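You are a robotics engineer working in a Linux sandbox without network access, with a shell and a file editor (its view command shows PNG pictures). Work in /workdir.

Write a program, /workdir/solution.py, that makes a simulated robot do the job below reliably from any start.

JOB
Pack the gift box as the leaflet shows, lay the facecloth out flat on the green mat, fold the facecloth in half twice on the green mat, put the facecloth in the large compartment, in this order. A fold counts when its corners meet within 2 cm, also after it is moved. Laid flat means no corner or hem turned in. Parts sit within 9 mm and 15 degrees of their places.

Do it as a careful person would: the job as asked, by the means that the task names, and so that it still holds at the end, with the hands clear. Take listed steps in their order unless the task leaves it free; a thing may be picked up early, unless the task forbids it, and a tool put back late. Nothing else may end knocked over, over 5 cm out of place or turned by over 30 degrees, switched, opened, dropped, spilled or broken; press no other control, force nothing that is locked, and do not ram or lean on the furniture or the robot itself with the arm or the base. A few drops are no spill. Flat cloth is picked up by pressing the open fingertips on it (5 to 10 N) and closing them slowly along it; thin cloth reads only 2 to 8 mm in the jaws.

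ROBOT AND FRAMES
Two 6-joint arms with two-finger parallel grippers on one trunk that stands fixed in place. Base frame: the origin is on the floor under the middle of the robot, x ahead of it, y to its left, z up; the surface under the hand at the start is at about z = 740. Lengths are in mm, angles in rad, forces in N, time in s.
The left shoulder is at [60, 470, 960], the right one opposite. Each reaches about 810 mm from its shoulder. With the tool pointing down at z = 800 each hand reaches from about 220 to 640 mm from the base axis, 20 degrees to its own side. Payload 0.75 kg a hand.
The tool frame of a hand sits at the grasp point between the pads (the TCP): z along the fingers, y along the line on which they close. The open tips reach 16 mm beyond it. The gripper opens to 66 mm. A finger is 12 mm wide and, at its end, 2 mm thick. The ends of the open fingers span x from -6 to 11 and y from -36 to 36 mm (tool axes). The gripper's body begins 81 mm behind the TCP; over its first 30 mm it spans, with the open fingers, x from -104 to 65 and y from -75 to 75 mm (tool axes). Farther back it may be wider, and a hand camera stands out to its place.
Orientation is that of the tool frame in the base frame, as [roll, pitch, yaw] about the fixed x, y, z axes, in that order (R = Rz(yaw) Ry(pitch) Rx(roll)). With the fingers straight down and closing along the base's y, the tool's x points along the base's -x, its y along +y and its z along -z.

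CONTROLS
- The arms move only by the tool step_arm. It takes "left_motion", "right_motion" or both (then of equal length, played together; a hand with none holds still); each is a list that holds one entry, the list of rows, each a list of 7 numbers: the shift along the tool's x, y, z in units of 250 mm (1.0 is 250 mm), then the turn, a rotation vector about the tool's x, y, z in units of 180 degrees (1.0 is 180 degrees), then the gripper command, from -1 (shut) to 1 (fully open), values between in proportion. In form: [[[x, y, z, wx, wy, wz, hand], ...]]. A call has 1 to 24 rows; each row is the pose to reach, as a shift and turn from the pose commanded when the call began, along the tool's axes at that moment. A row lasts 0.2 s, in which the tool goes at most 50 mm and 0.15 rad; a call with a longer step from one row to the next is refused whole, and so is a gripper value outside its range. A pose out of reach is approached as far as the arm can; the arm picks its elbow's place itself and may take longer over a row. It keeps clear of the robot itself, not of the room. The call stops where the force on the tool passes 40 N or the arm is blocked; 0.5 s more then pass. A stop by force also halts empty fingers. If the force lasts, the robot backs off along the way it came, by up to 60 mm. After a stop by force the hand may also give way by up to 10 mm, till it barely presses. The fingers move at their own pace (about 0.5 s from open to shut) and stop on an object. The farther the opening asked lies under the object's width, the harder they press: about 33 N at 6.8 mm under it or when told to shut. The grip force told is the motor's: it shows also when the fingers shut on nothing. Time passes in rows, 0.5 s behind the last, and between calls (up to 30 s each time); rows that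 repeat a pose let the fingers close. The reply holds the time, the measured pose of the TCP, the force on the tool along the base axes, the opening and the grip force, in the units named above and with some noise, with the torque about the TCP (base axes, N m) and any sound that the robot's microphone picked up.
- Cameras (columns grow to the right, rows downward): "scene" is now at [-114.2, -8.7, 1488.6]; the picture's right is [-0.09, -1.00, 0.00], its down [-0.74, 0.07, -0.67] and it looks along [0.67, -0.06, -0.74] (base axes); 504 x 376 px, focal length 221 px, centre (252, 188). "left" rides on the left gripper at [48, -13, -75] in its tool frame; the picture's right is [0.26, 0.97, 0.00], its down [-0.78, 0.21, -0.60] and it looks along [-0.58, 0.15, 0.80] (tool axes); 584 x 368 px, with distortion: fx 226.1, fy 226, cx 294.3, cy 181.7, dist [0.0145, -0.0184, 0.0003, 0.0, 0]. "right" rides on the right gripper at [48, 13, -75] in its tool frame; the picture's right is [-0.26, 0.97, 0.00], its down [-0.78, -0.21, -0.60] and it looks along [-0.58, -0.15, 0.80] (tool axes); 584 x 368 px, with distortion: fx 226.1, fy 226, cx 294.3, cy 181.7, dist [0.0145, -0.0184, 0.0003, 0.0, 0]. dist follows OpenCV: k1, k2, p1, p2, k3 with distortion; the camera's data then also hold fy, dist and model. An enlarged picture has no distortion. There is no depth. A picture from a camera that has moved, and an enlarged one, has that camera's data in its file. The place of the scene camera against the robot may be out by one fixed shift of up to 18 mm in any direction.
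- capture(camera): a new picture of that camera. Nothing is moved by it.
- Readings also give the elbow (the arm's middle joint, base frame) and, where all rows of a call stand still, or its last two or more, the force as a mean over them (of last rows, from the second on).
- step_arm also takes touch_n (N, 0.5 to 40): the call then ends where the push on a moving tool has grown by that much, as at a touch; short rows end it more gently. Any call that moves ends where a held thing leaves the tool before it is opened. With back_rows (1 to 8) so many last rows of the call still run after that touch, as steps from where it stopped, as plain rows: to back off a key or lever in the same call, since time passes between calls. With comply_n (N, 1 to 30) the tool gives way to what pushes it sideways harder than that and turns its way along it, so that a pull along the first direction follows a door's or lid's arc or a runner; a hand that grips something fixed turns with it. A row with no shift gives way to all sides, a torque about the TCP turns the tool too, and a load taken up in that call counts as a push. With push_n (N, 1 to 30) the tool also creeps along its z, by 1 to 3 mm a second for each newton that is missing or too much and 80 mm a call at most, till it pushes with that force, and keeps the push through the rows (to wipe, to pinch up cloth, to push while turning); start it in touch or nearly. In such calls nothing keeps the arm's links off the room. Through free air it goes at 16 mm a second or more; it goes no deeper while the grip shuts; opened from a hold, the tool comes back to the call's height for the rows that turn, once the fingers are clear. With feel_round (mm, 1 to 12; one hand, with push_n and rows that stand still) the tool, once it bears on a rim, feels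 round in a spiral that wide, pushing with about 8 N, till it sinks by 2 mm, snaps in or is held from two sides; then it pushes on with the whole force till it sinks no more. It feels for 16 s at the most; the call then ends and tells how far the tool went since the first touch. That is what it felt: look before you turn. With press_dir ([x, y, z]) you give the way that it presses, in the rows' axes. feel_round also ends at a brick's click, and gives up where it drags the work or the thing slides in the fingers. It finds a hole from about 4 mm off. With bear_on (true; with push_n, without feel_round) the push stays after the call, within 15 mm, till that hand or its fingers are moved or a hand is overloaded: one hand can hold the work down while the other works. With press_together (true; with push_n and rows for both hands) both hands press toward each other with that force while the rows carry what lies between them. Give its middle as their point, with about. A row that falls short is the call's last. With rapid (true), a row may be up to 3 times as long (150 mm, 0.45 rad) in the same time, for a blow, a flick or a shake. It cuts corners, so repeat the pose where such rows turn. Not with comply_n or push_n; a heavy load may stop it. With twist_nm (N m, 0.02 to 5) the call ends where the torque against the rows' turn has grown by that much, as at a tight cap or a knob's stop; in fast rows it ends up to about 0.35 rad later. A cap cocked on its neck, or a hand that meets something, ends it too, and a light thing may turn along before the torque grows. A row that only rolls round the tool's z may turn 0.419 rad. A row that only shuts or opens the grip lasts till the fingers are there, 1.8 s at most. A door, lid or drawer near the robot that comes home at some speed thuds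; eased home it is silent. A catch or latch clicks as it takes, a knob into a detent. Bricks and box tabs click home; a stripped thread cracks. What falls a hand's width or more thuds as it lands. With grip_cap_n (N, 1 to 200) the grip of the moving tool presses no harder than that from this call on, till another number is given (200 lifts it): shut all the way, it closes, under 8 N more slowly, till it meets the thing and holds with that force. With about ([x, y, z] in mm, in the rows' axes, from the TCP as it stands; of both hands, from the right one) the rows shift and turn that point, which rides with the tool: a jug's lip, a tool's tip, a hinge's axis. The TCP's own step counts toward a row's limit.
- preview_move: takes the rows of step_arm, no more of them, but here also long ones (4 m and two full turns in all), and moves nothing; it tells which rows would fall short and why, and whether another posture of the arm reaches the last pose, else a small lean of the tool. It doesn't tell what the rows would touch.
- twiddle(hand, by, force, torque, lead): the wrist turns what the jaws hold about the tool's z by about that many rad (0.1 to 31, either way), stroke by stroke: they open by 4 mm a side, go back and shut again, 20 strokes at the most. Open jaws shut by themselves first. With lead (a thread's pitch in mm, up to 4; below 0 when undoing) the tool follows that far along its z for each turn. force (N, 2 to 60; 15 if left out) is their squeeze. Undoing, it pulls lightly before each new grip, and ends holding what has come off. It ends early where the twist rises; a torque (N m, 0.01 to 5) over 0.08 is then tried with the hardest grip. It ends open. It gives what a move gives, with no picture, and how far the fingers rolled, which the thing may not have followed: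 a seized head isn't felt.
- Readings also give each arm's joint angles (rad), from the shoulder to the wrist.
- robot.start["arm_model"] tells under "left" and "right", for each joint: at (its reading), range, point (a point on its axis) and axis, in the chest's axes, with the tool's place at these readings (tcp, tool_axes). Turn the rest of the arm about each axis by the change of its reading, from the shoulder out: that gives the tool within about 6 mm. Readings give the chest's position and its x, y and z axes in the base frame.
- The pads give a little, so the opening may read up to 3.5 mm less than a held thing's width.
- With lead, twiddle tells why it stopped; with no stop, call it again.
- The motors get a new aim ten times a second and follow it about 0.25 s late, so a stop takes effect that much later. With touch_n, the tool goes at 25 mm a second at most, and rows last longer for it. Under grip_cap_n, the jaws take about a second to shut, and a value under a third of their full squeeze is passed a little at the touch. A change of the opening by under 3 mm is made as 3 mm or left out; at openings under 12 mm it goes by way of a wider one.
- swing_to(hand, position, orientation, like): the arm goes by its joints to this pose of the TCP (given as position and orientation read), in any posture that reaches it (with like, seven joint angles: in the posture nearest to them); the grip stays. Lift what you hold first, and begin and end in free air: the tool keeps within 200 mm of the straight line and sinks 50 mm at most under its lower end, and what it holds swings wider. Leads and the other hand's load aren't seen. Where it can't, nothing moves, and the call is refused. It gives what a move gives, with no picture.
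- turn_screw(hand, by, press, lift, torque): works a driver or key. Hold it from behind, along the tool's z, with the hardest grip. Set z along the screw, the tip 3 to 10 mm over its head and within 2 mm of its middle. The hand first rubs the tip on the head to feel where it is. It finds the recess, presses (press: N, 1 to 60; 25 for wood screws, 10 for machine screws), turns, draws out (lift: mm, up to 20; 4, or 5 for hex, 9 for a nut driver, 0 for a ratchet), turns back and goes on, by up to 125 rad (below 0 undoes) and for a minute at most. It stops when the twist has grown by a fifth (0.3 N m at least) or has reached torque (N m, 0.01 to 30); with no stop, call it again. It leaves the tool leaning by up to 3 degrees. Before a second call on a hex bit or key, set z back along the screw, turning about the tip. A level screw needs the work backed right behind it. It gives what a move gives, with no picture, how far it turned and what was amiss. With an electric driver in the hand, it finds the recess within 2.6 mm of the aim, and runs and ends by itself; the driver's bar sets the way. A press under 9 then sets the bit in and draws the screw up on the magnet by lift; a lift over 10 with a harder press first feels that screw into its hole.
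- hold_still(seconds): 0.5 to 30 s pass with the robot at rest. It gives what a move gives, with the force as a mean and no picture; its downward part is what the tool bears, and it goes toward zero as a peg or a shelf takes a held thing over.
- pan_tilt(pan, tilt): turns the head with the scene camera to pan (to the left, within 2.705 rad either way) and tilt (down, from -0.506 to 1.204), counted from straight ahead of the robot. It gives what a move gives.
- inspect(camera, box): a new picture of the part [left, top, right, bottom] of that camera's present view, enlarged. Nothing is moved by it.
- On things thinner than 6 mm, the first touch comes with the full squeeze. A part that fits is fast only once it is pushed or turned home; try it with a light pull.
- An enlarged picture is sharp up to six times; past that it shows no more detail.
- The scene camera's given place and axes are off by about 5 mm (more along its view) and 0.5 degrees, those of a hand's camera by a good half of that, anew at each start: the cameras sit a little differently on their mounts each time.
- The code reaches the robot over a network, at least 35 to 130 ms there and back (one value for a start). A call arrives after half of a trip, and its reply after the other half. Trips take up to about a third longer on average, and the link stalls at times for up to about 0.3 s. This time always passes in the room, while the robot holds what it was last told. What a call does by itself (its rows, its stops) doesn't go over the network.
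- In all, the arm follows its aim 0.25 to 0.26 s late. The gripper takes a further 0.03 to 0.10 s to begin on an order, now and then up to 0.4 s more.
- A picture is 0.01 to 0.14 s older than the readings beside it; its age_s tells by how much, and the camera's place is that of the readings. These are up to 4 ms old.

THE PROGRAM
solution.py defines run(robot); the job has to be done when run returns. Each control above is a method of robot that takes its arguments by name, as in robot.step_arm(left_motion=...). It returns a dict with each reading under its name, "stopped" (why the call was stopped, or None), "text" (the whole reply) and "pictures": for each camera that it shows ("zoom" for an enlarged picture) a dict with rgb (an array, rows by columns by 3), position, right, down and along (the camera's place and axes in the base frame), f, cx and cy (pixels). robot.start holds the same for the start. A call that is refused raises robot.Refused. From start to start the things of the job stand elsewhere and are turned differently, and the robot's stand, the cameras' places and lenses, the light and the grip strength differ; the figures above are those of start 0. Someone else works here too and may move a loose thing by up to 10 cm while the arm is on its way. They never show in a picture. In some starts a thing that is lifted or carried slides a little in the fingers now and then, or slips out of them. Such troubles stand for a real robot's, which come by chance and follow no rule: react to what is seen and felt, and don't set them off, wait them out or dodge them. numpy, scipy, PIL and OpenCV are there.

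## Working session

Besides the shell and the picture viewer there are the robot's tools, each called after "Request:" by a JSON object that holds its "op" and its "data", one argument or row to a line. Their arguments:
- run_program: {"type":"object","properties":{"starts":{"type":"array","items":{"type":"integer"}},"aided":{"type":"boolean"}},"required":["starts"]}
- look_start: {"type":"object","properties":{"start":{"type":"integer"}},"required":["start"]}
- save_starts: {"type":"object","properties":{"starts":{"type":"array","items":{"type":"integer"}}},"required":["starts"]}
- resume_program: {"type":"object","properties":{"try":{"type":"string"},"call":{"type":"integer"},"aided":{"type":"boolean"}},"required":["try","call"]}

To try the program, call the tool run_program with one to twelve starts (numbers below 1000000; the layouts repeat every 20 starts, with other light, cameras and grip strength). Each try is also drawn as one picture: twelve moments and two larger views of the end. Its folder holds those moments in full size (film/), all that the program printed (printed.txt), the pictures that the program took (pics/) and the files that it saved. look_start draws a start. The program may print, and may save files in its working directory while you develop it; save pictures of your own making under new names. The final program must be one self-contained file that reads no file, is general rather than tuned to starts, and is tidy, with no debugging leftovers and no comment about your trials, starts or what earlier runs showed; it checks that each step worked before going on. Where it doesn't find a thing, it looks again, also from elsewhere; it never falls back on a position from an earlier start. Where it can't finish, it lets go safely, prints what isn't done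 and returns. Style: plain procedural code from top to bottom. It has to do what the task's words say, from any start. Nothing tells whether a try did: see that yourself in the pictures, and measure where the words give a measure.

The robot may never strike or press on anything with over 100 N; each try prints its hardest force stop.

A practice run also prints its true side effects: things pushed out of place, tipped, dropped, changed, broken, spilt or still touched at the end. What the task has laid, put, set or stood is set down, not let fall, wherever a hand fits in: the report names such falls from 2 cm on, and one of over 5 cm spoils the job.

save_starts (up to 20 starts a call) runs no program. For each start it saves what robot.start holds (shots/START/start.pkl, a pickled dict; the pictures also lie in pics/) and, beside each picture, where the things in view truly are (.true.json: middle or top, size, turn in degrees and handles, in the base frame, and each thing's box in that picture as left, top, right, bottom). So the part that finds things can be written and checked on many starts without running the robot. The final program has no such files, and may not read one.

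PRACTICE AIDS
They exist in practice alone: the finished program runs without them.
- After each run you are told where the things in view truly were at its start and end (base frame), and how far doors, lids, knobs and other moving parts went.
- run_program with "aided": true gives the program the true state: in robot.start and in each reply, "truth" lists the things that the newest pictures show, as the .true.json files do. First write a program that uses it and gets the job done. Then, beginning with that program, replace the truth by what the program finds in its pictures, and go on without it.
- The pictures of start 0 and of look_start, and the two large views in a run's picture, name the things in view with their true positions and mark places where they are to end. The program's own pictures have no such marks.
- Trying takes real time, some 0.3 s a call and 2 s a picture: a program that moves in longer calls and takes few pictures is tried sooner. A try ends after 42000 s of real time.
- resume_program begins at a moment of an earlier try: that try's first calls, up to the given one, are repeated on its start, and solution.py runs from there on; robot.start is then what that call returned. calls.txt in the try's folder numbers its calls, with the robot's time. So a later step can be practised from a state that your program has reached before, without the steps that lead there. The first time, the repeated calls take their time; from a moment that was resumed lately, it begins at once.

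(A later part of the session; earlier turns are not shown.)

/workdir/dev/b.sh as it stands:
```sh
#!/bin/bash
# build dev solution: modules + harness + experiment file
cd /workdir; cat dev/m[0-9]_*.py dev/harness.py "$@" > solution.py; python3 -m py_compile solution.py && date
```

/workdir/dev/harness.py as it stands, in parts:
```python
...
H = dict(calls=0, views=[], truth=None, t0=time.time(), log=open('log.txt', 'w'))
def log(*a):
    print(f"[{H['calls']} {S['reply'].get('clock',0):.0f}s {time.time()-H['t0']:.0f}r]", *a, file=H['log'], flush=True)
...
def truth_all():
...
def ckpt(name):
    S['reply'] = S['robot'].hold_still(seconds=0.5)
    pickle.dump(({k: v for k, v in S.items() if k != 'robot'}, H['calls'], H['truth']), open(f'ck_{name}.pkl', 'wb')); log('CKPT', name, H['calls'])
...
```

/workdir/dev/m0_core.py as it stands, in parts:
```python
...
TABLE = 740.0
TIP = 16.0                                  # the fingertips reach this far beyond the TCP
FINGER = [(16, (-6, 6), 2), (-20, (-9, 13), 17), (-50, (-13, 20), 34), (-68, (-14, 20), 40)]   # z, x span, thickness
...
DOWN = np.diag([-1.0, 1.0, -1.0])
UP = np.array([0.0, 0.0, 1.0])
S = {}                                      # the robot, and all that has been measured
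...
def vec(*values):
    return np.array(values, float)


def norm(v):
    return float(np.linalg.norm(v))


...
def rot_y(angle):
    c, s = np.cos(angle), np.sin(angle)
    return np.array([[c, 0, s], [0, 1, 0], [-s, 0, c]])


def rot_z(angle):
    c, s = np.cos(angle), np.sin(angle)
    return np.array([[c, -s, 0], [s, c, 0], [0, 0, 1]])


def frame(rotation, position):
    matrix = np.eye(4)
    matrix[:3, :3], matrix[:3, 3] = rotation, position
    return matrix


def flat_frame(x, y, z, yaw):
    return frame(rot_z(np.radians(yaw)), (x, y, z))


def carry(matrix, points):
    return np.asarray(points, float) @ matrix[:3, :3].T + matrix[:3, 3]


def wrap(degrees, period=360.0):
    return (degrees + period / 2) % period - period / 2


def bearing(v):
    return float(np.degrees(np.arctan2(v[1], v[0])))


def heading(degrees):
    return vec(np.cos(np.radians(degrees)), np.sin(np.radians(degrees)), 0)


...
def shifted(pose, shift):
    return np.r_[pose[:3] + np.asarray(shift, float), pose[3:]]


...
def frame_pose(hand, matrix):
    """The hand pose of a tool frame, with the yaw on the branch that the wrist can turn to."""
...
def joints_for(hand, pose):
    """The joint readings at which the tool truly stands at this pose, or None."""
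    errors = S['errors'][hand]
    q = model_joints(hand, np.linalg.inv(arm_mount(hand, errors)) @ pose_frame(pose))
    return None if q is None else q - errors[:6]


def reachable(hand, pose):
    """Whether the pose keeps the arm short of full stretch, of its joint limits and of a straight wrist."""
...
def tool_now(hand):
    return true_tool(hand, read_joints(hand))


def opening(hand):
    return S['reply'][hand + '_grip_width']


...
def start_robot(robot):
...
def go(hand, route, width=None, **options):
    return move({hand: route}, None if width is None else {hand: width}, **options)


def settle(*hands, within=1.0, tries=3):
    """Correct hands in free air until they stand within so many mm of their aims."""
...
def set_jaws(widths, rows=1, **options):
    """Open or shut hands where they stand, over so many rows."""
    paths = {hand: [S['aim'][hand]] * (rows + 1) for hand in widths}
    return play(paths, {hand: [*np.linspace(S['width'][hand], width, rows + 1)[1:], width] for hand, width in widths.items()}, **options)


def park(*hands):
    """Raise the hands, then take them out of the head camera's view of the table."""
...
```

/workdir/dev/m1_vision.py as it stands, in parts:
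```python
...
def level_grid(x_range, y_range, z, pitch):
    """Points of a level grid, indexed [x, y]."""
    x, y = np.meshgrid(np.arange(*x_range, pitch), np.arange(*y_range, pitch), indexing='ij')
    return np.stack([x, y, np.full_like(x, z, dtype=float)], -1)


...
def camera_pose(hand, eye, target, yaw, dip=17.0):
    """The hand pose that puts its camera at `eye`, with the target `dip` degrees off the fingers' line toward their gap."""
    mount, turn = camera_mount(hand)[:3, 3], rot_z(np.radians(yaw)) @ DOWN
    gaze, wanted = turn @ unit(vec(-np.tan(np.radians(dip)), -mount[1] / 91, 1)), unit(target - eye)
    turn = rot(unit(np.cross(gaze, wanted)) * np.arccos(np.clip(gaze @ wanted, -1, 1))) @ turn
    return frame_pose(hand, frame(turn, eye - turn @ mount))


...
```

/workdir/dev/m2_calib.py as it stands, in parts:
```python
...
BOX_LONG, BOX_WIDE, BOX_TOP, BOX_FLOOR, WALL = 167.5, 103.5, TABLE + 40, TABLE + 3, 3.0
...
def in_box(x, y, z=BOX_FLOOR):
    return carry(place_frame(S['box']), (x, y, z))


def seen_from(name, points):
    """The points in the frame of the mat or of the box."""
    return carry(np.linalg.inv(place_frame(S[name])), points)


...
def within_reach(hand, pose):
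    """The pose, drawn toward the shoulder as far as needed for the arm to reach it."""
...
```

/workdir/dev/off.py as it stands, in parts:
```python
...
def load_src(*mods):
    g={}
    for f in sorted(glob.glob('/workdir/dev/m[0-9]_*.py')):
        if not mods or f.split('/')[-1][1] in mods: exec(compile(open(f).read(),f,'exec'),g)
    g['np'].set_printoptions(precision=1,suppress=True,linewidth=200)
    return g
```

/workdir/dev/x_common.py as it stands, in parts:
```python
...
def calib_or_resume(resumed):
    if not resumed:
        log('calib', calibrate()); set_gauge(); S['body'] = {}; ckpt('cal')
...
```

```bash
cd /workdir; ls runs/004_start0/pics; cat dev/off.py dev/mont.py dev/sheet.py; python3 - <<'E'
import json
t=json.load(open('shots/9/pics/000_scene.true.json'))
for x in (t if isinstance(t,list) else t.get('things',t)): print(x)
E
```

```text
000_left.json
000_left.png
000_right.json
000_right.png
000_scene.json
000_scene.png
002_scene.json
002_scene.png
003_zoom.json
003_zoom.png
004_zoom.json
004_zoom.png
005_zoom.json
005_zoom.png
006_zoom.json
006_zoom.png
008_left.json
008_left.png
010_left.json
010_left.png
013_left.json
013_left.png
015_left.json
015_left.png
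018_left.json
018_left.png
020_left.json
020_left.png
023_left.json
023_left.png
025_left.json
025_left.png
027_left.json
027_left.png
029_left.json
029_left.png
032_left.json
032_left.png
034_left.json
034_left.png
039_right.json
039_right.png
041_right.json
041_right.png
043_right.json
043_right.png
045_right.json
045_right.png
048_right.json
048_right.png
050_right.json
050_right.png
053_right.json
053_right.png
055_right.json
055_right.png
057_right.json
057_right.png
060_right.json
060_right.png
062_right.json
062_right.png
066_right.json
066_right.png
070_right.json
070_right.png
# offline helpers
import sys,pickle,glob,types
sys.path.insert(0,'/workdir/dev')
def load_src(*mods):
    g={}
    for f in sorted(glob.glob('/workdir/dev/m[0-9]_*.py')):
        if not mods or f.split('/')[-1][1] in mods: exec(compile(open(f).read(),f,'exec'),g)
    g['np'].set_printoptions(precision=1,suppress=True,linewidth=200)
    return g
import sys,glob,os
from PIL import Image, ImageDraw
# usage: mont.py out cols width files...
out,cols,w=sys.argv[1],int(sys.argv[2]),int(sys.argv[3]); fs=sys.argv[4:]
ims=[Image.open(f).convert('RGB') for f in fs]
ims=[i.resize((w,int(i.height*w/i.width)),Image.LANCZOS) for i in ims]
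h=max(i.height for i in ims)
W=Image.new('RGB',(w*cols,h*((len(ims)+cols-1)//cols)))
for k,(i,f) in enumerate(zip(ims,fs)):
    ImageDraw.Draw(i).text((3,3),'/'.join(f.split('/')[-3:]).replace('pics/','').replace('.png',''),fill=(255,0,255))
    W.paste(i,((k%cols)*w,(k//cols)*h))
W.save(out)
# usage: sheet.py runs(comma) tagregex width cols [starts]  -> v/a.png ; pictures from data.pkl
import sys,glob,pickle,re,numpy as np
from PIL import Image, ImageDraw
import os
if os.path.exists('/workdir/v/a.png'): os.remove('/workdir/v/a.png')
run,rx,w,cols=sys.argv[1],sys.argv[2],int(sys.argv[3]),int(sys.argv[4])
dirs=[d for r in run.split(',') for d in sorted(glob.glob(f'/workdir/runs/{r}_start*'),key=lambda d:int(re.findall(r'start(\d+)',d)[0]))]
if len(sys.argv)>5: dirs=[d for d in dirs if re.findall(r'start(\d+)',d)[0] in sys.argv[5].split(',')]
rows=[]
for d in dirs:
    try: D=pickle.load(open(d+'/data.pkl','rb'))
    except Exception: continue
    ims=[]
    for v in D['views']:
        if v['tag'] and re.fullmatch(rx,v['tag']):
            i=Image.fromarray(v['view']['rgb']); s=min(w/i.width,w*0.8/i.height); i=i.resize((int(i.width*s),int(i.height*s)),Image.LANCZOS)
            ImageDraw.Draw(i).text((3,3),f"{d.split('start')[1]} {v['tag']} c{v['call']}",fill=(255,0,255)); ims.append(i)
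    if ims: rows.append(ims)
if cols<0: flat=[i for r in rows for i in r]; cols=-cols; rows=[flat]
rows=[r[k:k+cols] for r in rows for k in range(0,len(r),cols)]
if not rows: rows=[[Image.new('RGB',(50,20))]]
hs=[max(i.height for i in r) for r in rows]
W=Image.new('RGB',(w*cols,sum(hs))); y=0
for r,h in zip(rows,hs):
    for k,i in enumerate(r): W.paste(i,(k*w,y))
    y+=h
W.save('/workdir/v/a.png'); print(W.size)
{'name': 'gift box', 'centre': [401.0, -175.0, 760.0], 'size': [207.0, 335.0, 40.0], 'yaw': -90.0, 'tilt': 0, 'foot_top_z': [740.0, 780.0], 'box': [241, 125, 305, 197]}
{'name': 'squid can', 'centre': [501.0, -353.0, 790.0], 'size': [53.0, 53.0, 88.0], 'yaw': -120.0, 'tilt': 0, 'foot_top_z': [746.0, 834.0], 'box': [297, 120, 313, 143]}
{'name': 'meat loaf can', 'centre': [272.0, -325.0, 790.0], 'size': [53.0, 53.0, 88.0], 'yaw': -175.0, 'tilt': 0, 'foot_top_z': [746.0, 834.0], 'box': [305, 162, 325, 185]}
{'name': 'bean can', 'centre': [386.0, -380.0, 790.0], 'size': [53.0, 53.0, 88.0], 'yaw': -20.0, 'tilt': 0, 'foot_top_z': [746.0, 834.0], 'box': [310, 138, 328, 161]}
{'name': 'soap pack', 'centre': [437.0, -535.0, 784.0], 'size': [38.0, 56.0, 88.0], 'yaw': 8.0, 'tilt': 0, 'foot_top_z': [740.0, 828.0], 'box': [337, 127, 360, 149]}
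{'name': 'candle pack', 'centre': [353.0, -514.0, 795.0], 'size': [38.0, 56.0, 110.0], 'yaw': -172.0, 'tilt': 0, 'foot_top_z': [740.0, 850.0], 'box': [339, 138, 366, 164]}
{'name': 'coffee pack', 'centre': [530.0, -443.0, 791.0], 'size': [38.0, 56.0, 90.0], 'yaw': -88.0, 'tilt': 0, 'foot_top_z': [746.0, 836.0], 'box': [313, 112, 331, 137]}
{'name': 'biscuit pack', 'centre': [262.0, -558.0, 759.0], 'size': [38.0, 56.0, 100.0], 'yaw': -95.0, 'tilt': 90, 'foot_top_z': [740.0, 778.0], 'box': [351, 164, 384, 181]}
{'name': 'facecloth', 'centre': [463.0, 122.0, 767.0], 'corners': [[527.0, 173.0, 762.0], [399.0, 179.0, 768.0], [343.0, 57.0, 753.0], [544.0, 79.0, 749.0]], 'top_z': 818.0, 'own_corners': [[446.0, 191.0, 763.0], [494.0, 133.0, 746.0], [527.0, 173.0, 762.0], [343.0, 57.0, 753.0]], 'lies_open': 0.22, 'box': [184, 141, 218, 178]}
{'name': 'green mat', 'top': [390.0, 136.0, 744.0], 'size': [350.0, 350.0], 'yaw': -91.0}
{'name': 'large compartment', 'top': [334.0, -175.0, 743.0], 'size': [197.0, 190.0], 'yaw': -90.0}
{'name': 'gift goods board', 'centre': [401.0, -395.0, 743.0], 'size': [170.0, 330.0, 6.0], 'yaw': -90.0, 'tilt': 0, 'foot_top_z': [740.0, 746.0], 'box': [290, 127, 350, 188]}
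{'name': 'green mat', 'centre': [390.0, 136.0, 742.0], 'size': [350.0, 350.0, 4.0], 'yaw': -91.0, 'tilt': 0, 'foot_top_z': [740.0, 744.0], 'box': [153, 138, 244, 214]}
{'name': 'gift leaflet', 'centre': [729.0, -71.0, 873.0], 'size': [420.0, 193.0, 265.0], 'yaw': -100.0, 'tilt': 0, 'foot_top_z': [740.0, 1005.0], 'box': [187, 53, 284, 127]}
```

```bash
cd /workdir; rm -f v/a.png; python3 dev/mont.py v/a.png 2 800 runs/004_start0/pics/003_zoom.png runs/004_start0/pics/004_zoom.png runs/004_start0/pics/005_zoom.png runs/004_start0/pics/006_zoom.png
```

```text
(no output)
```

View /workdir/v/a.png

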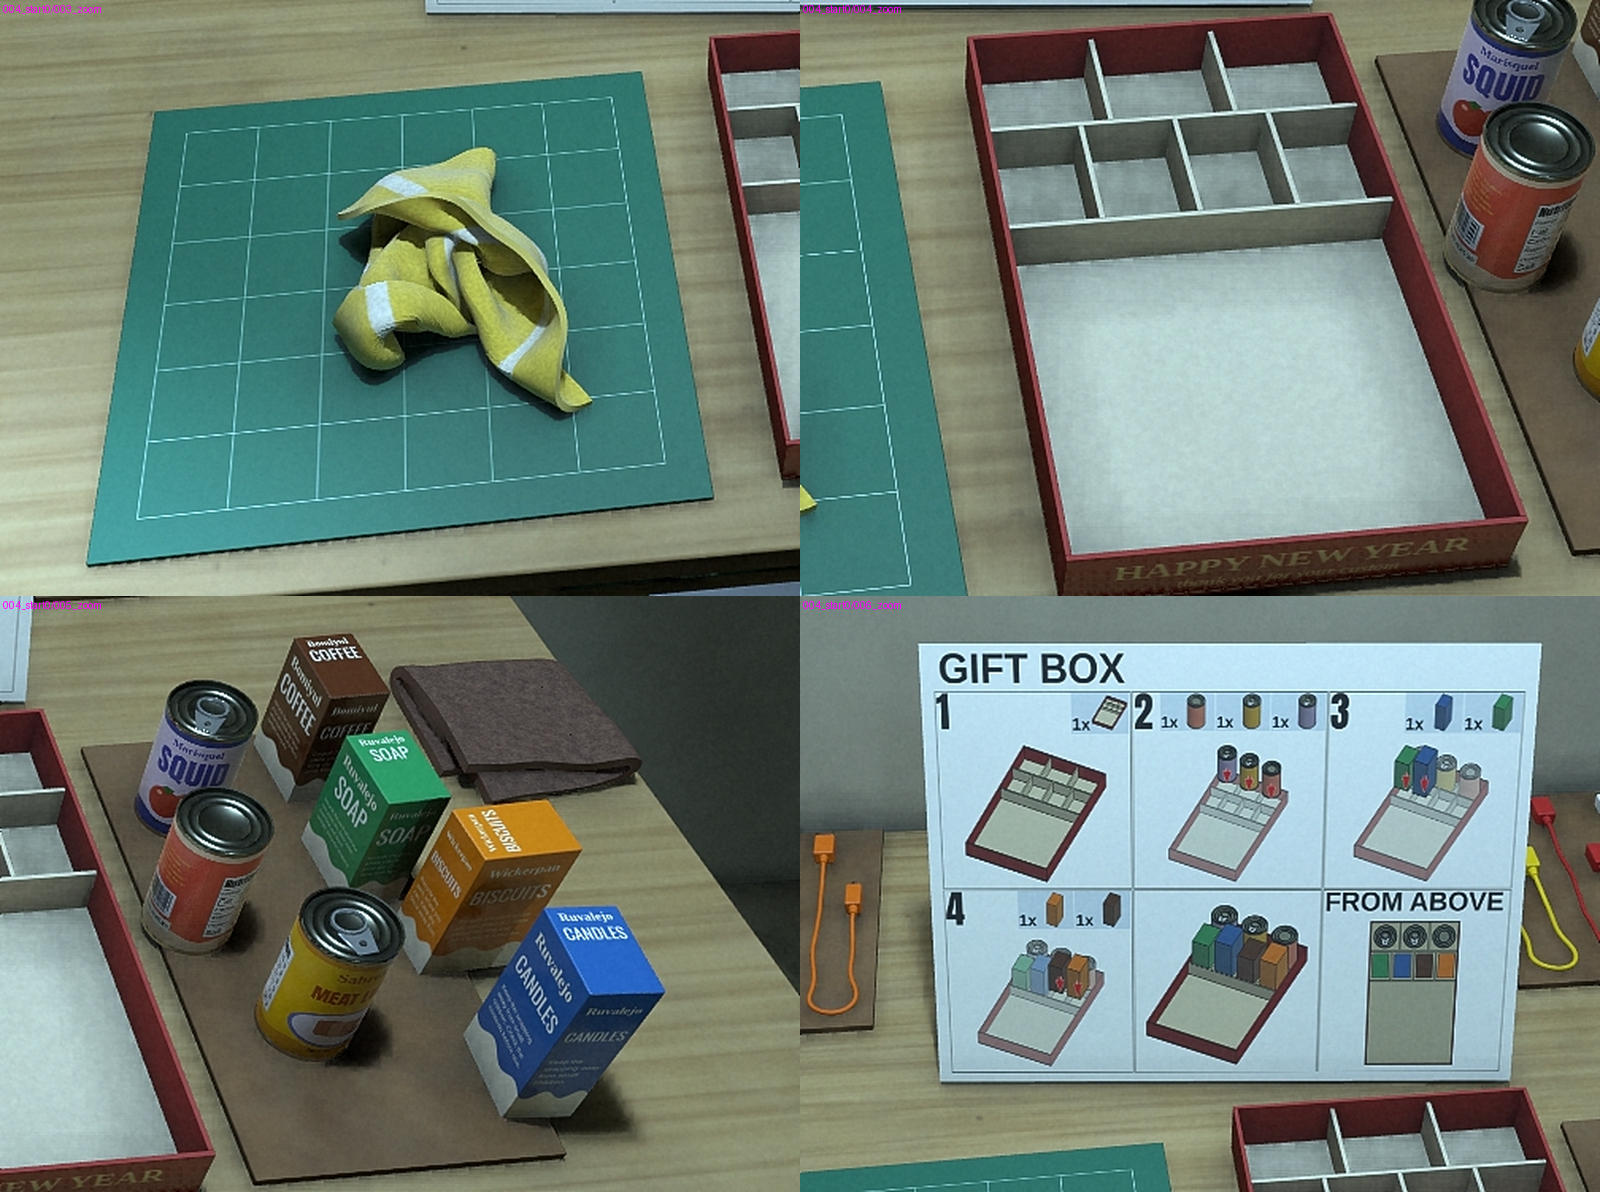

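```bash
cd /workdir; rm -f v/a.png; python3 dev/mont.py v/a.png 3 560 runs/004_start{9,13,18}/pics/006_zoom.png runs/004_start{9,13,18}/pics/005_zoom.png
```

```text
(no output)
```

View /workdir/v/a.png

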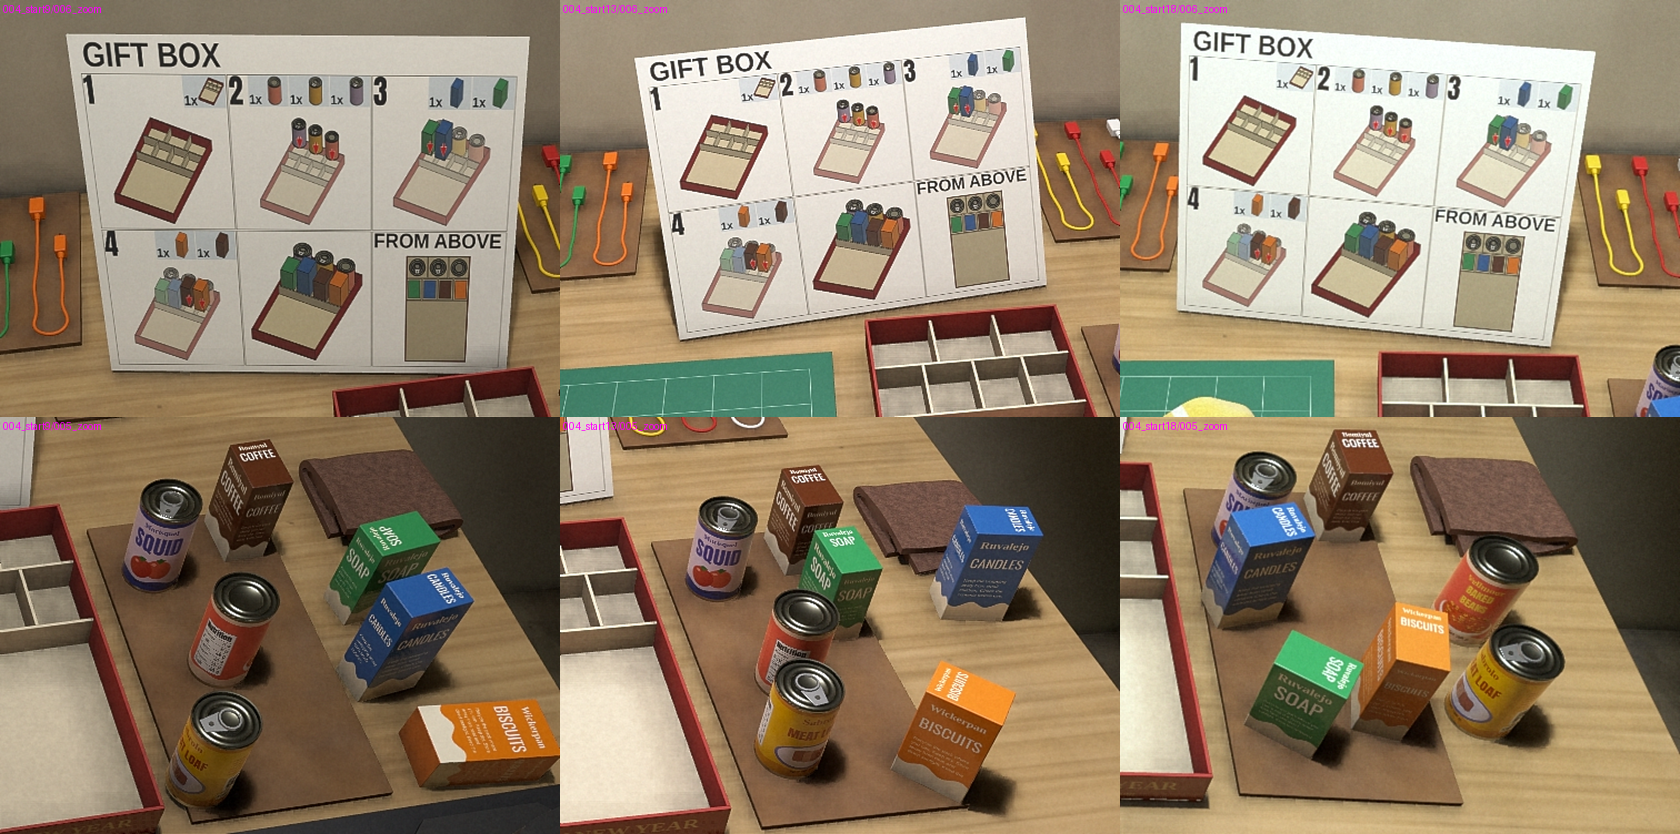

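```bash
cd /workdir; rm -f v/a.png; cat > dev/lay.py <<'E'
import json,numpy as np,cv2
COL={'squid can':(200,120,160),'meat loaf can':(0,220,240),'bean can':(90,110,250),'soap pack':(60,180,40),'candle pack':(220,90,30),'coffee pack':(30,50,100),'biscuit pack':(0,140,255),'gift box':(30,30,170),'gift goods board':(90,110,140)}
def layout(n):
    t=json.load(open(f'/workdir/shots/{n}/pics/000_scene.true.json')); t=t if isinstance(t,list) else t['things']
    return {x['name']:x for x in t if 'centre' in x}
if __name__=='__main__':
    W=np.full((4*290,5*330,3),235,np.uint8); s=0.5
    for n in range(20):
        L=layout(n); ox,oy=(n%5)*330,(n//5)*290
        P=lambda p:(int(ox+(-p[1]-10)*s),int(oy+(740-p[0])*s))
        for name in ['gift goods board','gift box']+list(COL)[:7]:
            t=L[name]; c=np.array(t['centre'][:2]); a=np.radians(t['yaw']); sx,sy=t['size'][:2]
            if t['tilt']>45: sx=t['size'][2]
            if 'can' in name.split(): cv2.circle(W,P(c),13,COL[name],-1)
            else:
                R=np.array([[np.cos(a),-np.sin(a)],[np.sin(a),np.cos(a)]])
                q=np.array([P(c+R@(i*sx/2,j*sy/2)) for i,j in((1,1),(1,-1),(-1,-1),(-1,1))])
                cv2.fillConvexPoly(W,q,COL[name]) if 'gift' not in name else cv2.polylines(W,[q],True,COL[name],1)
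        cv2.putText(W,str(n),(ox+5,oy+20),0,0.6,(0,0,0),2)
    cv2.imwrite('/workdir/v/a.png',W)
E
python3 dev/lay.py; python3 - <<'E'
import sys; sys.path.insert(0,'/workdir/dev')
from lay import *
for n in range(20):
    L=layout(n)
    print(n,[(k.split()[0],L[k]['tilt'],L[k]['foot_top_z'][0]) for k in list(COL)[:7] if L[k]['tilt']>0 or L[k]['foot_top_z'][0] not in(740,746)], sorted(set(L)-set(COL)-{'facecloth','green mat','gift leaflet'}))
E
```

```text
0 [] []
1 [] []
2 [] []
3 [] []
4 [] []
5 [] []
6 [] []
7 [] []
8 [] []
9 [('biscuit', 90, 740.0)] []
10 [('candle', 9, 740.0)] []
11 [] []
12 [('biscuit', 90, 740.0)] []
13 [] []
14 [] []
15 [] []
16 [] []
17 [] []
18 [] []
19 [] []
```

View /workdir/v/a.png

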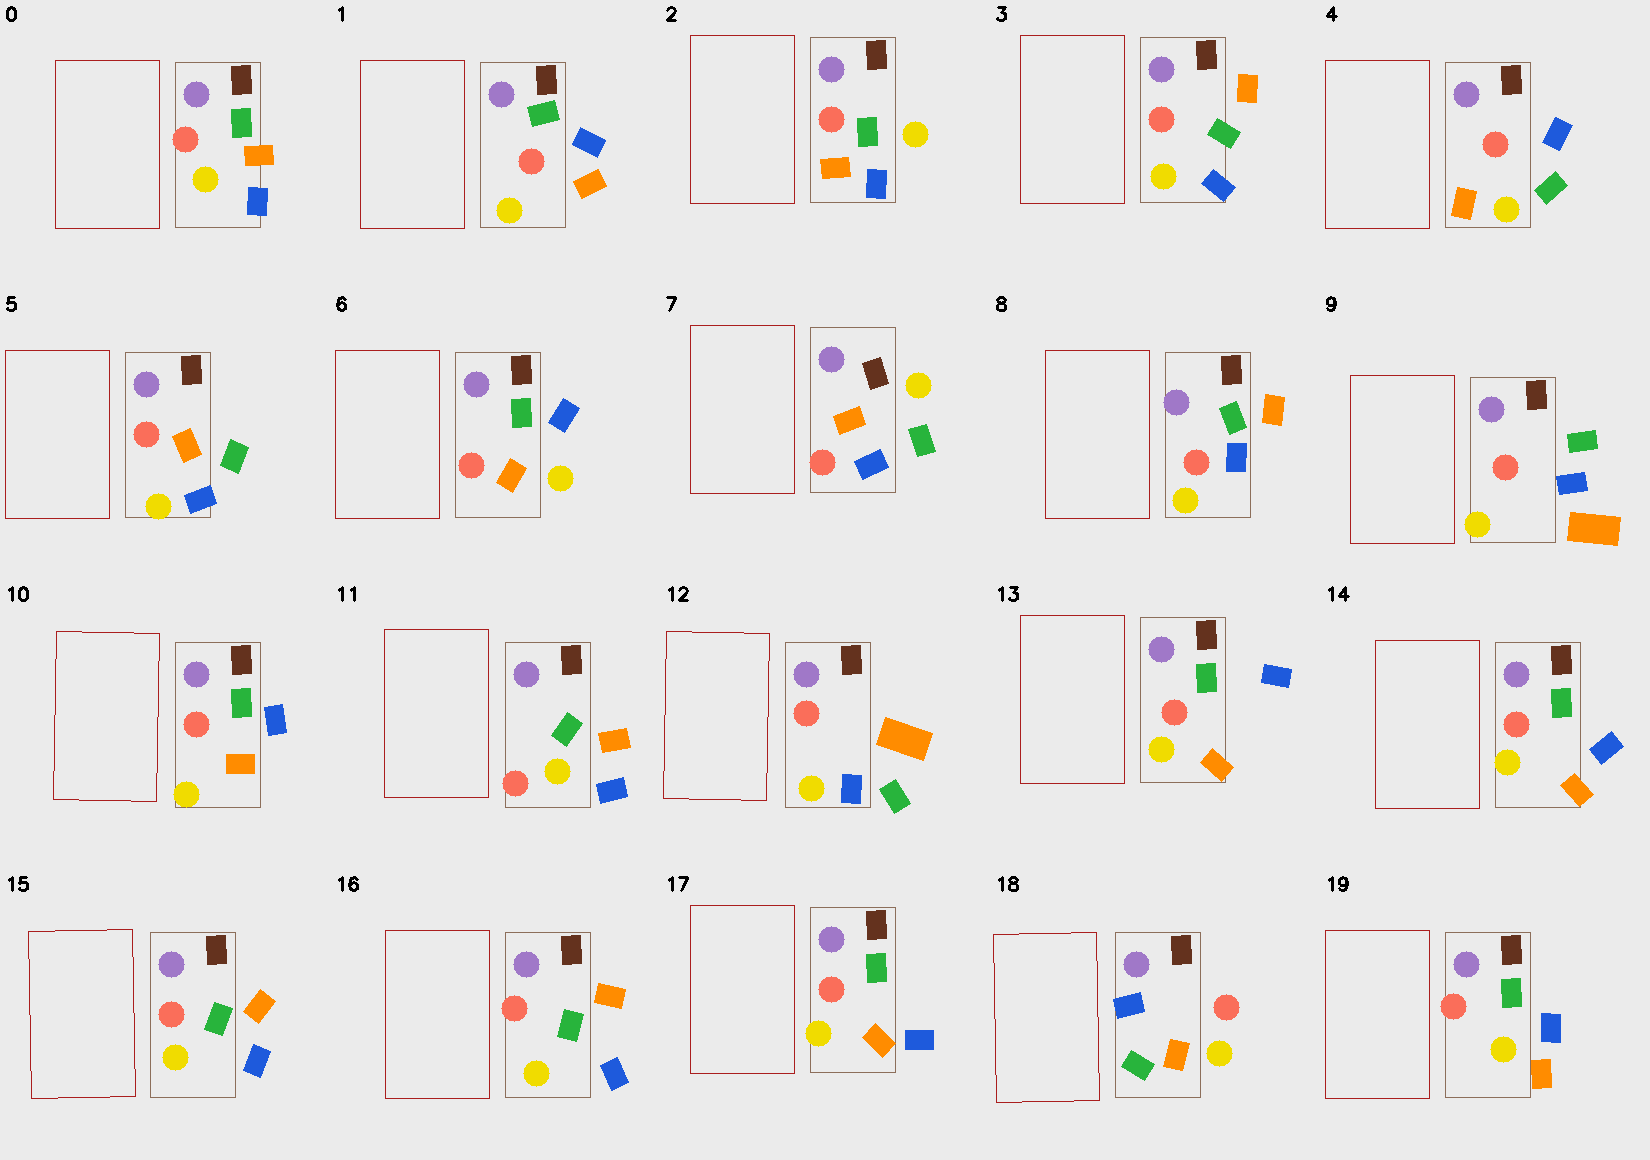

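```bash
cd /workdir; cat > dev/m3_goodsee.py <<'E'


# ---------------------------------------------------------------- seeing the goods

GOODS = {                                   # in the leaflet's order: size, and cell in the box
    'squid can': dict(size=vec(53, 53, 88), cell=(132.5, 67.7)),
    'meat loaf can': dict(size=vec(53, 53, 88), cell=(132.5, 0)),
    'bean can': dict(size=vec(53, 53, 88), cell=(132.5, -67.7)),
    'soap pack': dict(size=vec(38, 56, 88), cell=(65, 76.1)),
    'candle pack': dict(size=vec(38, 56, 110), cell=(65, 25.4)),
    'coffee pack': dict(size=vec(38, 56, 90), cell=(65, -25.4)),
    'biscuit pack': dict(size=vec(38, 56, 100), cell=(65, -76.1))}
BOARD_TOP = TABLE + 6                       # of the board on which most goods stand


def is_can(name):
    return name.endswith(' can')


def cell_frame(name, turn=90.0):
    """The frame of a good that stands in its cell; a good's frame lies in its middle, with z toward its top."""
    return flat_frame(*in_box(*GOODS[name]['cell'], BOX_FLOOR + GOODS[name]['size'][2] / 2), S['box'][2] + turn)


def distance_to_block(local, half):
    beyond = abs(local) - half
    return np.linalg.norm(np.maximum(beyond, 0), axis=-1) + np.minimum(beyond.max(axis=-1), 0)


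def distance_to_good(name, place, points):
    """How far the points lie outside a good at this place; negative inside it."""
    local, half = (points - place[:3, 3]) @ place[:3, :3], GOODS[name]['size'] / 2
    if is_can(name):
        local, half = np.stack([np.hypot(local[..., 0], local[..., 1]), local[..., 2]], axis=-1), half[1:]
    return distance_to_block(local, half)


def good_corners(name, place):
    return carry(place, vec(*itertools.product((-0.5, 0.5), repeat=3)) * GOODS[name]['size'])


def goods_region():
    """The corners of the space beside the box in which the goods are looked for."""
    return np.array([in_box(x, y, z) for x in (-190, 190) for y in (-115, -480) for z in (TABLE, TABLE + 110)])
E
cat > dev/m4_goods.py <<'E'


# ---------------------------------------------------------------- packing the goods

PAD = 8.0                                   # the middle of a grip lies this far beyond the TCP
CARTON_GRIP = 12.0                          # N


def finger_skin(width):
    """Points on the backs of both fingers, in the tool frame."""
    knots = vec(*[(z, *xs, thick) for z, xs, thick in FINGER[::-1]])
    points = []
    for z in np.linspace(knots[0, 0], TIP, 15):
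        low, high, thick = (np.interp(z, knots[:, 0], knots[:, k]) for k in (1, 2, 3))
        points += [(x, side * (width / 2 + y), z) for x in (low, (low + high) / 2, high) for y in (thick / 2, thick) for side in (-1, 1)]
    return np.array(points)


def body_skin():
    """Points on the right gripper's body, wrist and camera, in the tool frame."""
    camera = carry(S['camera']['right'], level_grid((-21, 22), (-21, 22), 0, 14).reshape(-1, 3))
    wrist = [45 * heading(angle) - z * UP for angle in range(0, 360, 30) for z in (130, 160, 190, 220)]
    return np.concatenate([camera, wrist, *(level_grid((-104, 66), (-75, 76), z, 18.75).reshape(-1, 3) for z in (-81, -111))])


def clearance(points, without):
    """How near these points come to the table, the box's walls and cells, and every good but one."""
    local = seen_from('box', points) - (0, 0, TABLE)
    inside = -distance_to_block(local - (-67.5, 0, 0), vec(97, BOX_WIDE - WALL, 500))
    gaps = [points[:, 2] - TABLE, np.maximum(distance_to_block(local, vec(BOX_LONG, BOX_WIDE, BOX_TOP - TABLE)), inside)]
    gaps += [distance_to_good(name, place, points) for name, place in S['goods'].items() if name != without]
    return min(gap.min() for gap in gaps)


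def grip_frame(name, side, lean, depth):
    """The tool's frame in a good's frame: closing across this side (0 or 1), leaning, so deep under the top."""
    turn = rot_z(np.pi / 2 * (1 - side)) @ rot_y(-np.radians(lean)) @ DOWN
    return frame(turn, (GOODS[name]['size'][2] / 2 - depth) * UP - PAD * turn[:, 2])


def grip_cost(name, tool, width, lifts):
    """What speaks against the right hand's standing at this tool frame with its fingers so far apart; None if it cannot."""
    pose = frame_pose('right', tool)
    if not all(reachable('right', shifted(pose, lift * UP)) for lift in lifts):
        return None
    fingers, body = (clearance(carry(tool, skin), name) for skin in (finger_skin(width), S['skin']))
    if fingers < 0.5 or body < 3:
        return None
    q = joints_for('right', pose)
    return 8 * max(0, 7 - fingers) + 2 * max(0, 18 - body) + 5 * abs(q[5]) + 8 * abs(q[3]) + 60 * max(0, 0.75 - q[2])


def turned(place, degrees):
    return place @ frame(rot_z(np.radians(degrees)), (0, 0, 0))


def carry_route(name, grip, start, goal):
    """The hand's way with a good from its place, up over the other goods, to just above the goal."""
    pick, put = (frame_pose('right', place @ grip) for place in (start, goal))
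    tops = [good_corners(other, place)[:, 2].max() for other, place in S['goods'].items() if other != name]
    high = max(tops + [BOX_TOP]) + 22 + GOODS[name]['size'][2] / 2 + grip[2, 3]
    route = [shifted(pick, min(lift, high - pick[2]) * UP) for lift in (40, 80, 400)]
    above = shifted(put, (BOX_TOP + 12 - BOX_FLOOR) * UP)
    before = shifted(above, -75 * heading(S['box'][2])) if distance_to_good(name, cell_frame(name), goal[:3, 3]) < 0 else above
    return [within_reach('right', pose) for pose in route + [shifted(before, (high - before[2]) * UP)]] + [before, above]


def route_is_reachable(route):
    poses = [a + share * (b - a) for a, b in zip(route, route[1:]) for share in np.linspace(0, 1, 9)]
    return all(joints_for('right', pose) is not None for pose in poses) and all(reachable('right', within_reach('right', pose)) for pose in poses)


def plan_grip(name, goals):
    """The best way to take a good from where it is to one of the goals: (grip, start, goal, width), or None."""
    S['skin'], plans = body_skin(), []
    starts = [turned(S['goods'][name], angle) for angle in range(0, 360, 15 if is_can(name) else 180)]
    for side, lean, depth in itertools.product((1,) if is_can(name) else (0, 1), range(-72, 73, 6), (26, 20, 15)):
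        grip, width = grip_frame(name, side, lean, depth), GOODS[name]['size'][side]
        if distance_to_good(name, grip, S['skin']).min() < 0 and False:
            continue
        if distance_to_good(name, np.eye(4), carry(grip, S['skin'])).min() < 6:
            continue
        picks = [(grip_cost(name, start @ grip, min(66, width + 16), (-3, 45)), k) for k, start in enumerate(starts) if abs((start @ grip)[2, 1]) < 0.25]
        picks = [pick for pick in picks if pick[0] is not None]
        puts = [(grip_cost(name, goal @ grip, width + 5, (-3, 50)), k) for k, goal in enumerate(goals)] if picks else []
        puts = [put for put in puts if put[0] is not None]
        if puts:
            (pick_cost, i), (put_cost, j) = min(picks), min(puts)
            plans.append((pick_cost + put_cost + abs(lean) / 3 + 1.5 * (26 - depth) + width / 3, grip, starts[i], goals[j], width))
    for cost, grip, start, goal, width in sorted(plans, key=lambda plan: plan[0]):
        if route_is_reachable(carry_route(name, grip, start, goal)):
            S['cost'] = cost
            return grip, start, goal, width
    return None


def cell_goals(name):
    return [cell_frame(name, 90 + angle) for angle in range(0, 360, 15 if is_can(name) else 180)]
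E
cat > dev/t18.py <<'E'
import sys,pickle,time; sys.path.insert(0,'/workdir/dev')
from off import load_src
from lay import layout
g=load_src(); globals().update(g)
class R: pass
def true_frame(t): return frame(rot_z(np.radians(t['yaw']))@rot_y(np.radians(t['tilt'])),t['centre'])
for n in ([int(a) for a in sys.argv[1:]] or range(20)):
    r=R(); r.start=pickle.load(open(f'/workdir/shots/{n}/start.pkl','rb')); start_robot(r)
    L=layout(n); S['box']=vec(*L['gift box']['centre'][:2],L['gift box']['yaw']+90); S['goods']={k:true_frame(L[k]) for k in GOODS}
    out=[]; t=time.time()
    for name in GOODS:
        p=plan_grip(name,cell_goals(name))
        if p is None: out.append(name[:4]+':NONE')
        else:
            grip,start,goal,w=p; lean=np.degrees(np.arccos(-grip[2,2]))*np.sign(grip[2,0])
            f=[clearance(carry(x@grip,finger_skin(ww)),name) for x,ww in((start,min(66,w+16)),(goal,w+5))]
            out.append('%s:%d L%d d%d c%d/%d y%d/%d'%(name[:2],w,round(lean),round(GOODS[name]['size'][2]/2-carry(grip,(0,0,PAD))[2]),*f,*[frame_pose('right',x@grip)[3] for x in(start,goal)]))
        S['goods'][name]=cell_frame(name)
    print(n,'|'.join(out),'%.0fs'%(time.time()-t),flush=True)
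E
sed -i '/and False:/,+1d' dev/m4_goods.py; nproc; python3 dev/t18.py
```

```text
2
0 sq:53 L-12 d26 c16/15 y14/30|me:53 L0 d26 c20/12 y6/44|be:53 L0 d26 c25/12 y15/44|so:38 L0 d26 c31/17 y3/0|ca:56 L0 d26 c24/7 y-93/90|co:56 L-12 d20 c66/6 y-88/90|bi:38 L0 d15 c83/3 y-87/0 9s
1 sq:53 L-18 d26 c14/15 y15/30|me:53 L-6 d26 c45/15 y24/44|be:53 L0 d26 c28/12 y1/44|so:38 L-42 d26 c3/15 y-75/0|ca:56 L0 d26 c28/7 y-26/90|co:56 L-12 d20 c66/6 y91/90|bi:38 L0 d15 c77/3 y-64/0 9s
2 sq:53 L-30 d26 c19/15 y-29/30|me:53 L-18 d26 c14/9 y17/29|be:53 L-12 d26 c8/7 y35/30|so:38 L18 d26 c43/15 y0/179|ca:38 L-6 d15 c18/7 y-3/0|co:56 L-12 d20 c66/6 y92/90|bi:38 L0 d15 c83/3 y94/0 7s
3 sq:53 L-30 d26 c19/15 y-29/30|me:53 L-18 d26 c12/9 y1/29|be:53 L-12 d26 c37/7 y20/30|so:38 L-18 d26 c11/15 y58/0|ca:56 L12 d26 c80/6 y-40/-90|co:56 L-12 d20 c38/6 y92/90|bi:38 L0 d15 c77/3 y-3/0 8s
4 sq:53 L-24 d26 c20/15 y0/45|me:53 L-12 d26 c18/7 y22/30|be:53 L-6 d26 c28/15 y16/44|so:38 L-18 d26 c52/15 y-47/0|ca:56 L-6 d26 c75/6 y63/90|co:56 L-12 d20 c66/6 y91/90|bi:38 L0 d15 c58/3 y-12/0 8s
5 sq:53 L-24 d26 c9/15 y60/45|me:53 L-12 d26 c6/7 y61/30|be:53 L-6 d26 c13/15 y35/44|so:38 L18 d26 c20/15 y-21/180|ca:56 L-6 d26 c77/6 y18/90|co:56 L-12 d20 c58/6 y92/90|bi:38 L0 d15 c83/3 y21/0 8s
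6 sq:53 L-24 d26 c14/15 y15/44|me:53 L-12 d26 c14/7 y0/30|be:53 L-6 d26 c13/15 y29/44|so:38 L18 d26 c12/15 y3/180|ca:56 L-6 d26 c72/6 y57/90|co:56 L-12 d20 c66/6 y91/90|bi:38 L0 d15 c83/3 y-31/0 7s
7 sq:53 L-30 d26 c25/15 y-44/30|me:53 L-18 d26 c13/9 y8/29|be:53 L-12 d26 c12/7 y41/30|so:38 L-18 d26 c18/15 y16/0|ca:56 L12 d26 c65/6 y25/-90|co:56 L-12 d20 c27/6 y-72/90|bi:56 L0 d15 c83/3 y20/90 7s
8 sq:53 L-12 d26 c27/15 y10/30|me:53 L0 d26 c27/12 y21/44|be:53 L0 d26 c8/12 y50/44|so:38 L0 d26 c10/17 y20/0|ca:56 L0 d26 c49/7 y-91/90|co:56 L-12 d20 c61/6 y-88/90|bi:38 L0 d15 c77/3 y-7/0 9s
9 sq:53 L-6 d26 c16/16 y15/30|me:53 L0 d26 c24/12 y35/45|be:53 L0 d26 c39/12 y9/44|so:38 L6 d26 c6/16 y-82/0|ca:56 L0 d26 c67/7 y7/90|co:56 L-12 d20 c66/6 y91/90|bi:56 L-72 d26 c9/5 y-95/90 9s
10 sq:53 L-12 d26 c16/15 y15/29|me:53 L-6 d26 c31/15 y24/43|be:53 L0 d26 c21/12 y4/44|so:38 L18 d26 c8/15 y3/178|ca:56 L0 d26 c49/7 y-82/89|co:56 L-12 d20 c66/6 y-88/89|bi:56 L0 d15 c83/3 y1/88 8s
11 sq:53 L-18 d26 c16/15 y15/30|me:53 L-6 d26 c7/15 y3/44|be:53 L0 d26 c27/12 y13/44|so:38 L0 d26 c19/17 y-35/0|ca:56 L0 d26 c66/7 y15/90|co:56 L-12 d20 c66/6 y-88/90|bi:38 L0 d15 c77/3 y-79/0 8s
12 sq:53 L-30 d26 c8/15 y-105/43|me:53 L-18 d26 c10/9 y-29/29|be:53 L-12 d26 c46/7 y27/29|so:38 L-18 d26 c31/15 y32/-1|ca:56 L12 d26 c80/6 y86/-91|co:56 L-12 d20 c66/6 y92/89|bi:56 L-72 d26 c9/5 y72/88 7s
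13 sq:53 L-30 d26 c22/15 y-14/29|me:53 L-18 d26 c18/9 y25/30|be:53 L-12 d26 c23/7 y14/30|so:38 L-18 d26 c49/15 y3/0|ca:56 L12 d26 c74/6 y-10/-90|co:56 L-12 d20 c66/6 y91/89|bi:38 L0 d15 c83/3 y48/0 7s
14 sq:53 L-12 d26 c16/15 y14/30|me:53 L0 d26 c29/12 y15/44|be:53 L0 d26 c21/12 y5/45|so:38 L0 d26 c50/17 y3/0|ca:56 L0 d26 c29/7 y39/90|co:56 L-12 d20 c66/6 y-88/90|bi:38 L0 d15 c83/3 y41/0 9s
15 sq:53 L-18 d26 c16/15 y15/30|me:53 L-12 d26 c41/7 y14/30|be:53 L0 d26 c23/12 y20/45|so:38 L-6 d26 c21/16 y-19/0|ca:56 L0 d26 c29/7 y68/91|co:56 L-12 d20 c58/6 y91/91|bi:38 L0 d15 c77/3 y-38/0 9s
16 sq:53 L-12 d26 c16/15 y15/30|me:53 L0 d26 c50/12 y10/44|be:53 L0 d26 c25/12 y19/44|so:38 L0 d26 c45/17 y-13/0|ca:56 L0 d26 c76/7 y-65/90|co:56 L-12 d20 c52/6 y-88/90|bi:56 L0 d15 c77/3 y-13/90 9s
17 sq:53 L-30 d26 c19/15 y-29/30|me:53 L-18 d26 c17/9 y20/29|be:53 L-12 d26 c20/7 y20/30|so:38 L-18 d26 c49/15 y3/0|ca:38 L-6 d15 c43/7 y-90/0|co:56 L-12 d20 c66/6 y92/90|bi:38 L0 d15 c83/3 y45/0 7s
18 sq:53 L-24 d26 c7/15 y-105/45|me:53 L-12 d26 c7/7 y4/30|be:53 L-6 d26 c53/15 y-7/45|so:38 L-12 d26 c9/15 y57/0|ca:56 L-6 d26 c50/6 y15/91|co:56 L-12 d20 c66/6 y92/91|bi:38 L0 d15 c83/3 y-14/0 7s
19 sq:53 L-24 d20 c18/21 y15/44|me:53 L-12 d26 c12/7 y14/30|be:53 L-6 d26 c25/15 y29/44|so:38 L-18 d26 c10/15 y3/0|ca:38 L-6 d15 c54/7 y-2/0|co:56 L-12 d20 c66/6 y92/90|bi:38 L0 d15 c77/3 y4/0 7s
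```

```bash
cd /workdir; cat >> dev/m4_goods.py <<'E'


def travel_height():
    return max([good_corners(name, place)[:, 2].max() for name, place in S['goods'].items()] + [BOX_TOP]) + 85


def travel(pose, width=None):
    """Take the empty right hand up, over the goods, and down to this pose."""
    ends = [within_reach('right', shifted(end, max(0, travel_height() - end[2]) * UP)) for end in (S['aim']['right'], pose)]
    go('right', ends + [pose], width, step=40, turn=7.5)


def lag(hand):
    return tool_now(hand)[:3, 3] - S['aim'][hand][:3]
E
cat > dev/x9.py <<'E'
def true_frame(t): return frame(rot_z(np.radians(t['yaw'])) @ rot_y(np.radians(t['tilt'])), t['centre'])
def true_good(name): return true_frame(truth_all()[name])
def tagged(tag, f, *a):
    H['tag'] = tag; v = f(*a); H['tag'] = None; return v
def gap_text(name, want):
    t = true_good(name); d = seen_from('box', t[:3, 3]) - seen_from('box', want[:3, 3])
    yaw = 0 if is_can(name) else wrap(bearing(t[:3, 1]) - bearing(want[:3, 1]), 180)
    return 'd %s yaw %.0f tilt %.0f' % (d, yaw, np.degrees(np.arccos(np.clip(t[:3, 2] @ want[:3, 2], -1, 1))))
def overview():
    region = goods_region(); mid = region.mean(0)
    tagged('head', look_at, region, 0)
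    for eye, yaw in ((mid + (-110, 60, 340), 0), (mid + (-20, -110, 330), 0)):
        go('right', within_reach('right', camera_pose('right', eye, mid, yaw, 14)), 66, step=40, turn=7.5, rest=2)
        tagged('over', look_at, region, 0, 'right')
def experiment(resumed):
    calib_or_resume(resumed)
    overview()
    S['goods'] = {n: true_good(n) for n in GOODS}
    for name in GOODS:
        for attempt in range(3):
            S['goods'] = {n: true_good(n) for n in GOODS}
            plan = plan_grip(name, cell_goals(name))
            if plan is None: log('no plan', name); break
            grip, start, goal, width = plan
            pick, put = (frame_pose('right', p @ grip) for p in (start, goal))
            travel(within_reach('right', shifted(pick, 50 * UP)), 66)
            settle('right', within=1.5, tries=2)
            tagged('hover', look, 'right')
            if norm(true_good(name)[:3, 3] - start[:3, 3]) > 3:
                log('MOVED', name, gap_text(name, start)); continue
            go('right', [shifted(pick, 35 * UP), pick], min(66, width + 16), step=12, rest=1)
            l1 = lag('right')
            set_jaws({'right': 0}, grip_cap_n=200 if is_can(name) else CARTON_GRIP)
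            w1 = (opening('right'), S['reply']['right_finger_force'])
            tagged('held', look, 'right')
            log(name, 'pick', pick, 'lag', l1, w1, gap_text(name, tool_now('right') @ np.linalg.inv(grip)))
            route = carry_route(name, grip, start, goal)
            ok = go('right', route[:1], step=15) and go('right', route[1:], step=30)
            settle('right', within=1, tries=2)
            tagged('above', look, 'right'); tagged('abovehead', look_at, good_corners(name, goal), 60)
            log('  above', ok, 'lag', lag('right'), opening('right'), S['reply']['right_finger_force'], 'in hand', gap_text(name, tool_now('right') @ np.linalg.inv(grip)))
            if abs(opening('right') - width) > 5:
                log('LOST'); set_jaws({'right': 66}); park('right'); overview(); continue
            go('right', shifted(put, 24 * UP), step=8, rest=1); l1 = lag('right')
            go('right', shifted(put, -1.5 * UP), step=8, rest=1); l2 = lag('right')
            set_jaws({'right': width + 6})
            go('right', [within_reach('right', shifted(put, z * UP)) for z in (40, 75)], step=15)
            tagged('placed', look, 'right')
            log('  placed lags', l1, l2, gap_text(name, goal), 'box', truth_all()['gift box']['centre'][:2] - S['box'][:2])
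            break
    park('right'); tagged('end', look_at_box)
    print([gap_text(n, cell_frame(n)) for n in GOODS if norm(true_good(n)[:3, 3] - cell_frame(n)[:3, 3]) > 5]); ckpt('goods')
E
dev/b.sh dev/x_common.py dev/x9.py
```

```text
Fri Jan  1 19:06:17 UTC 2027
```

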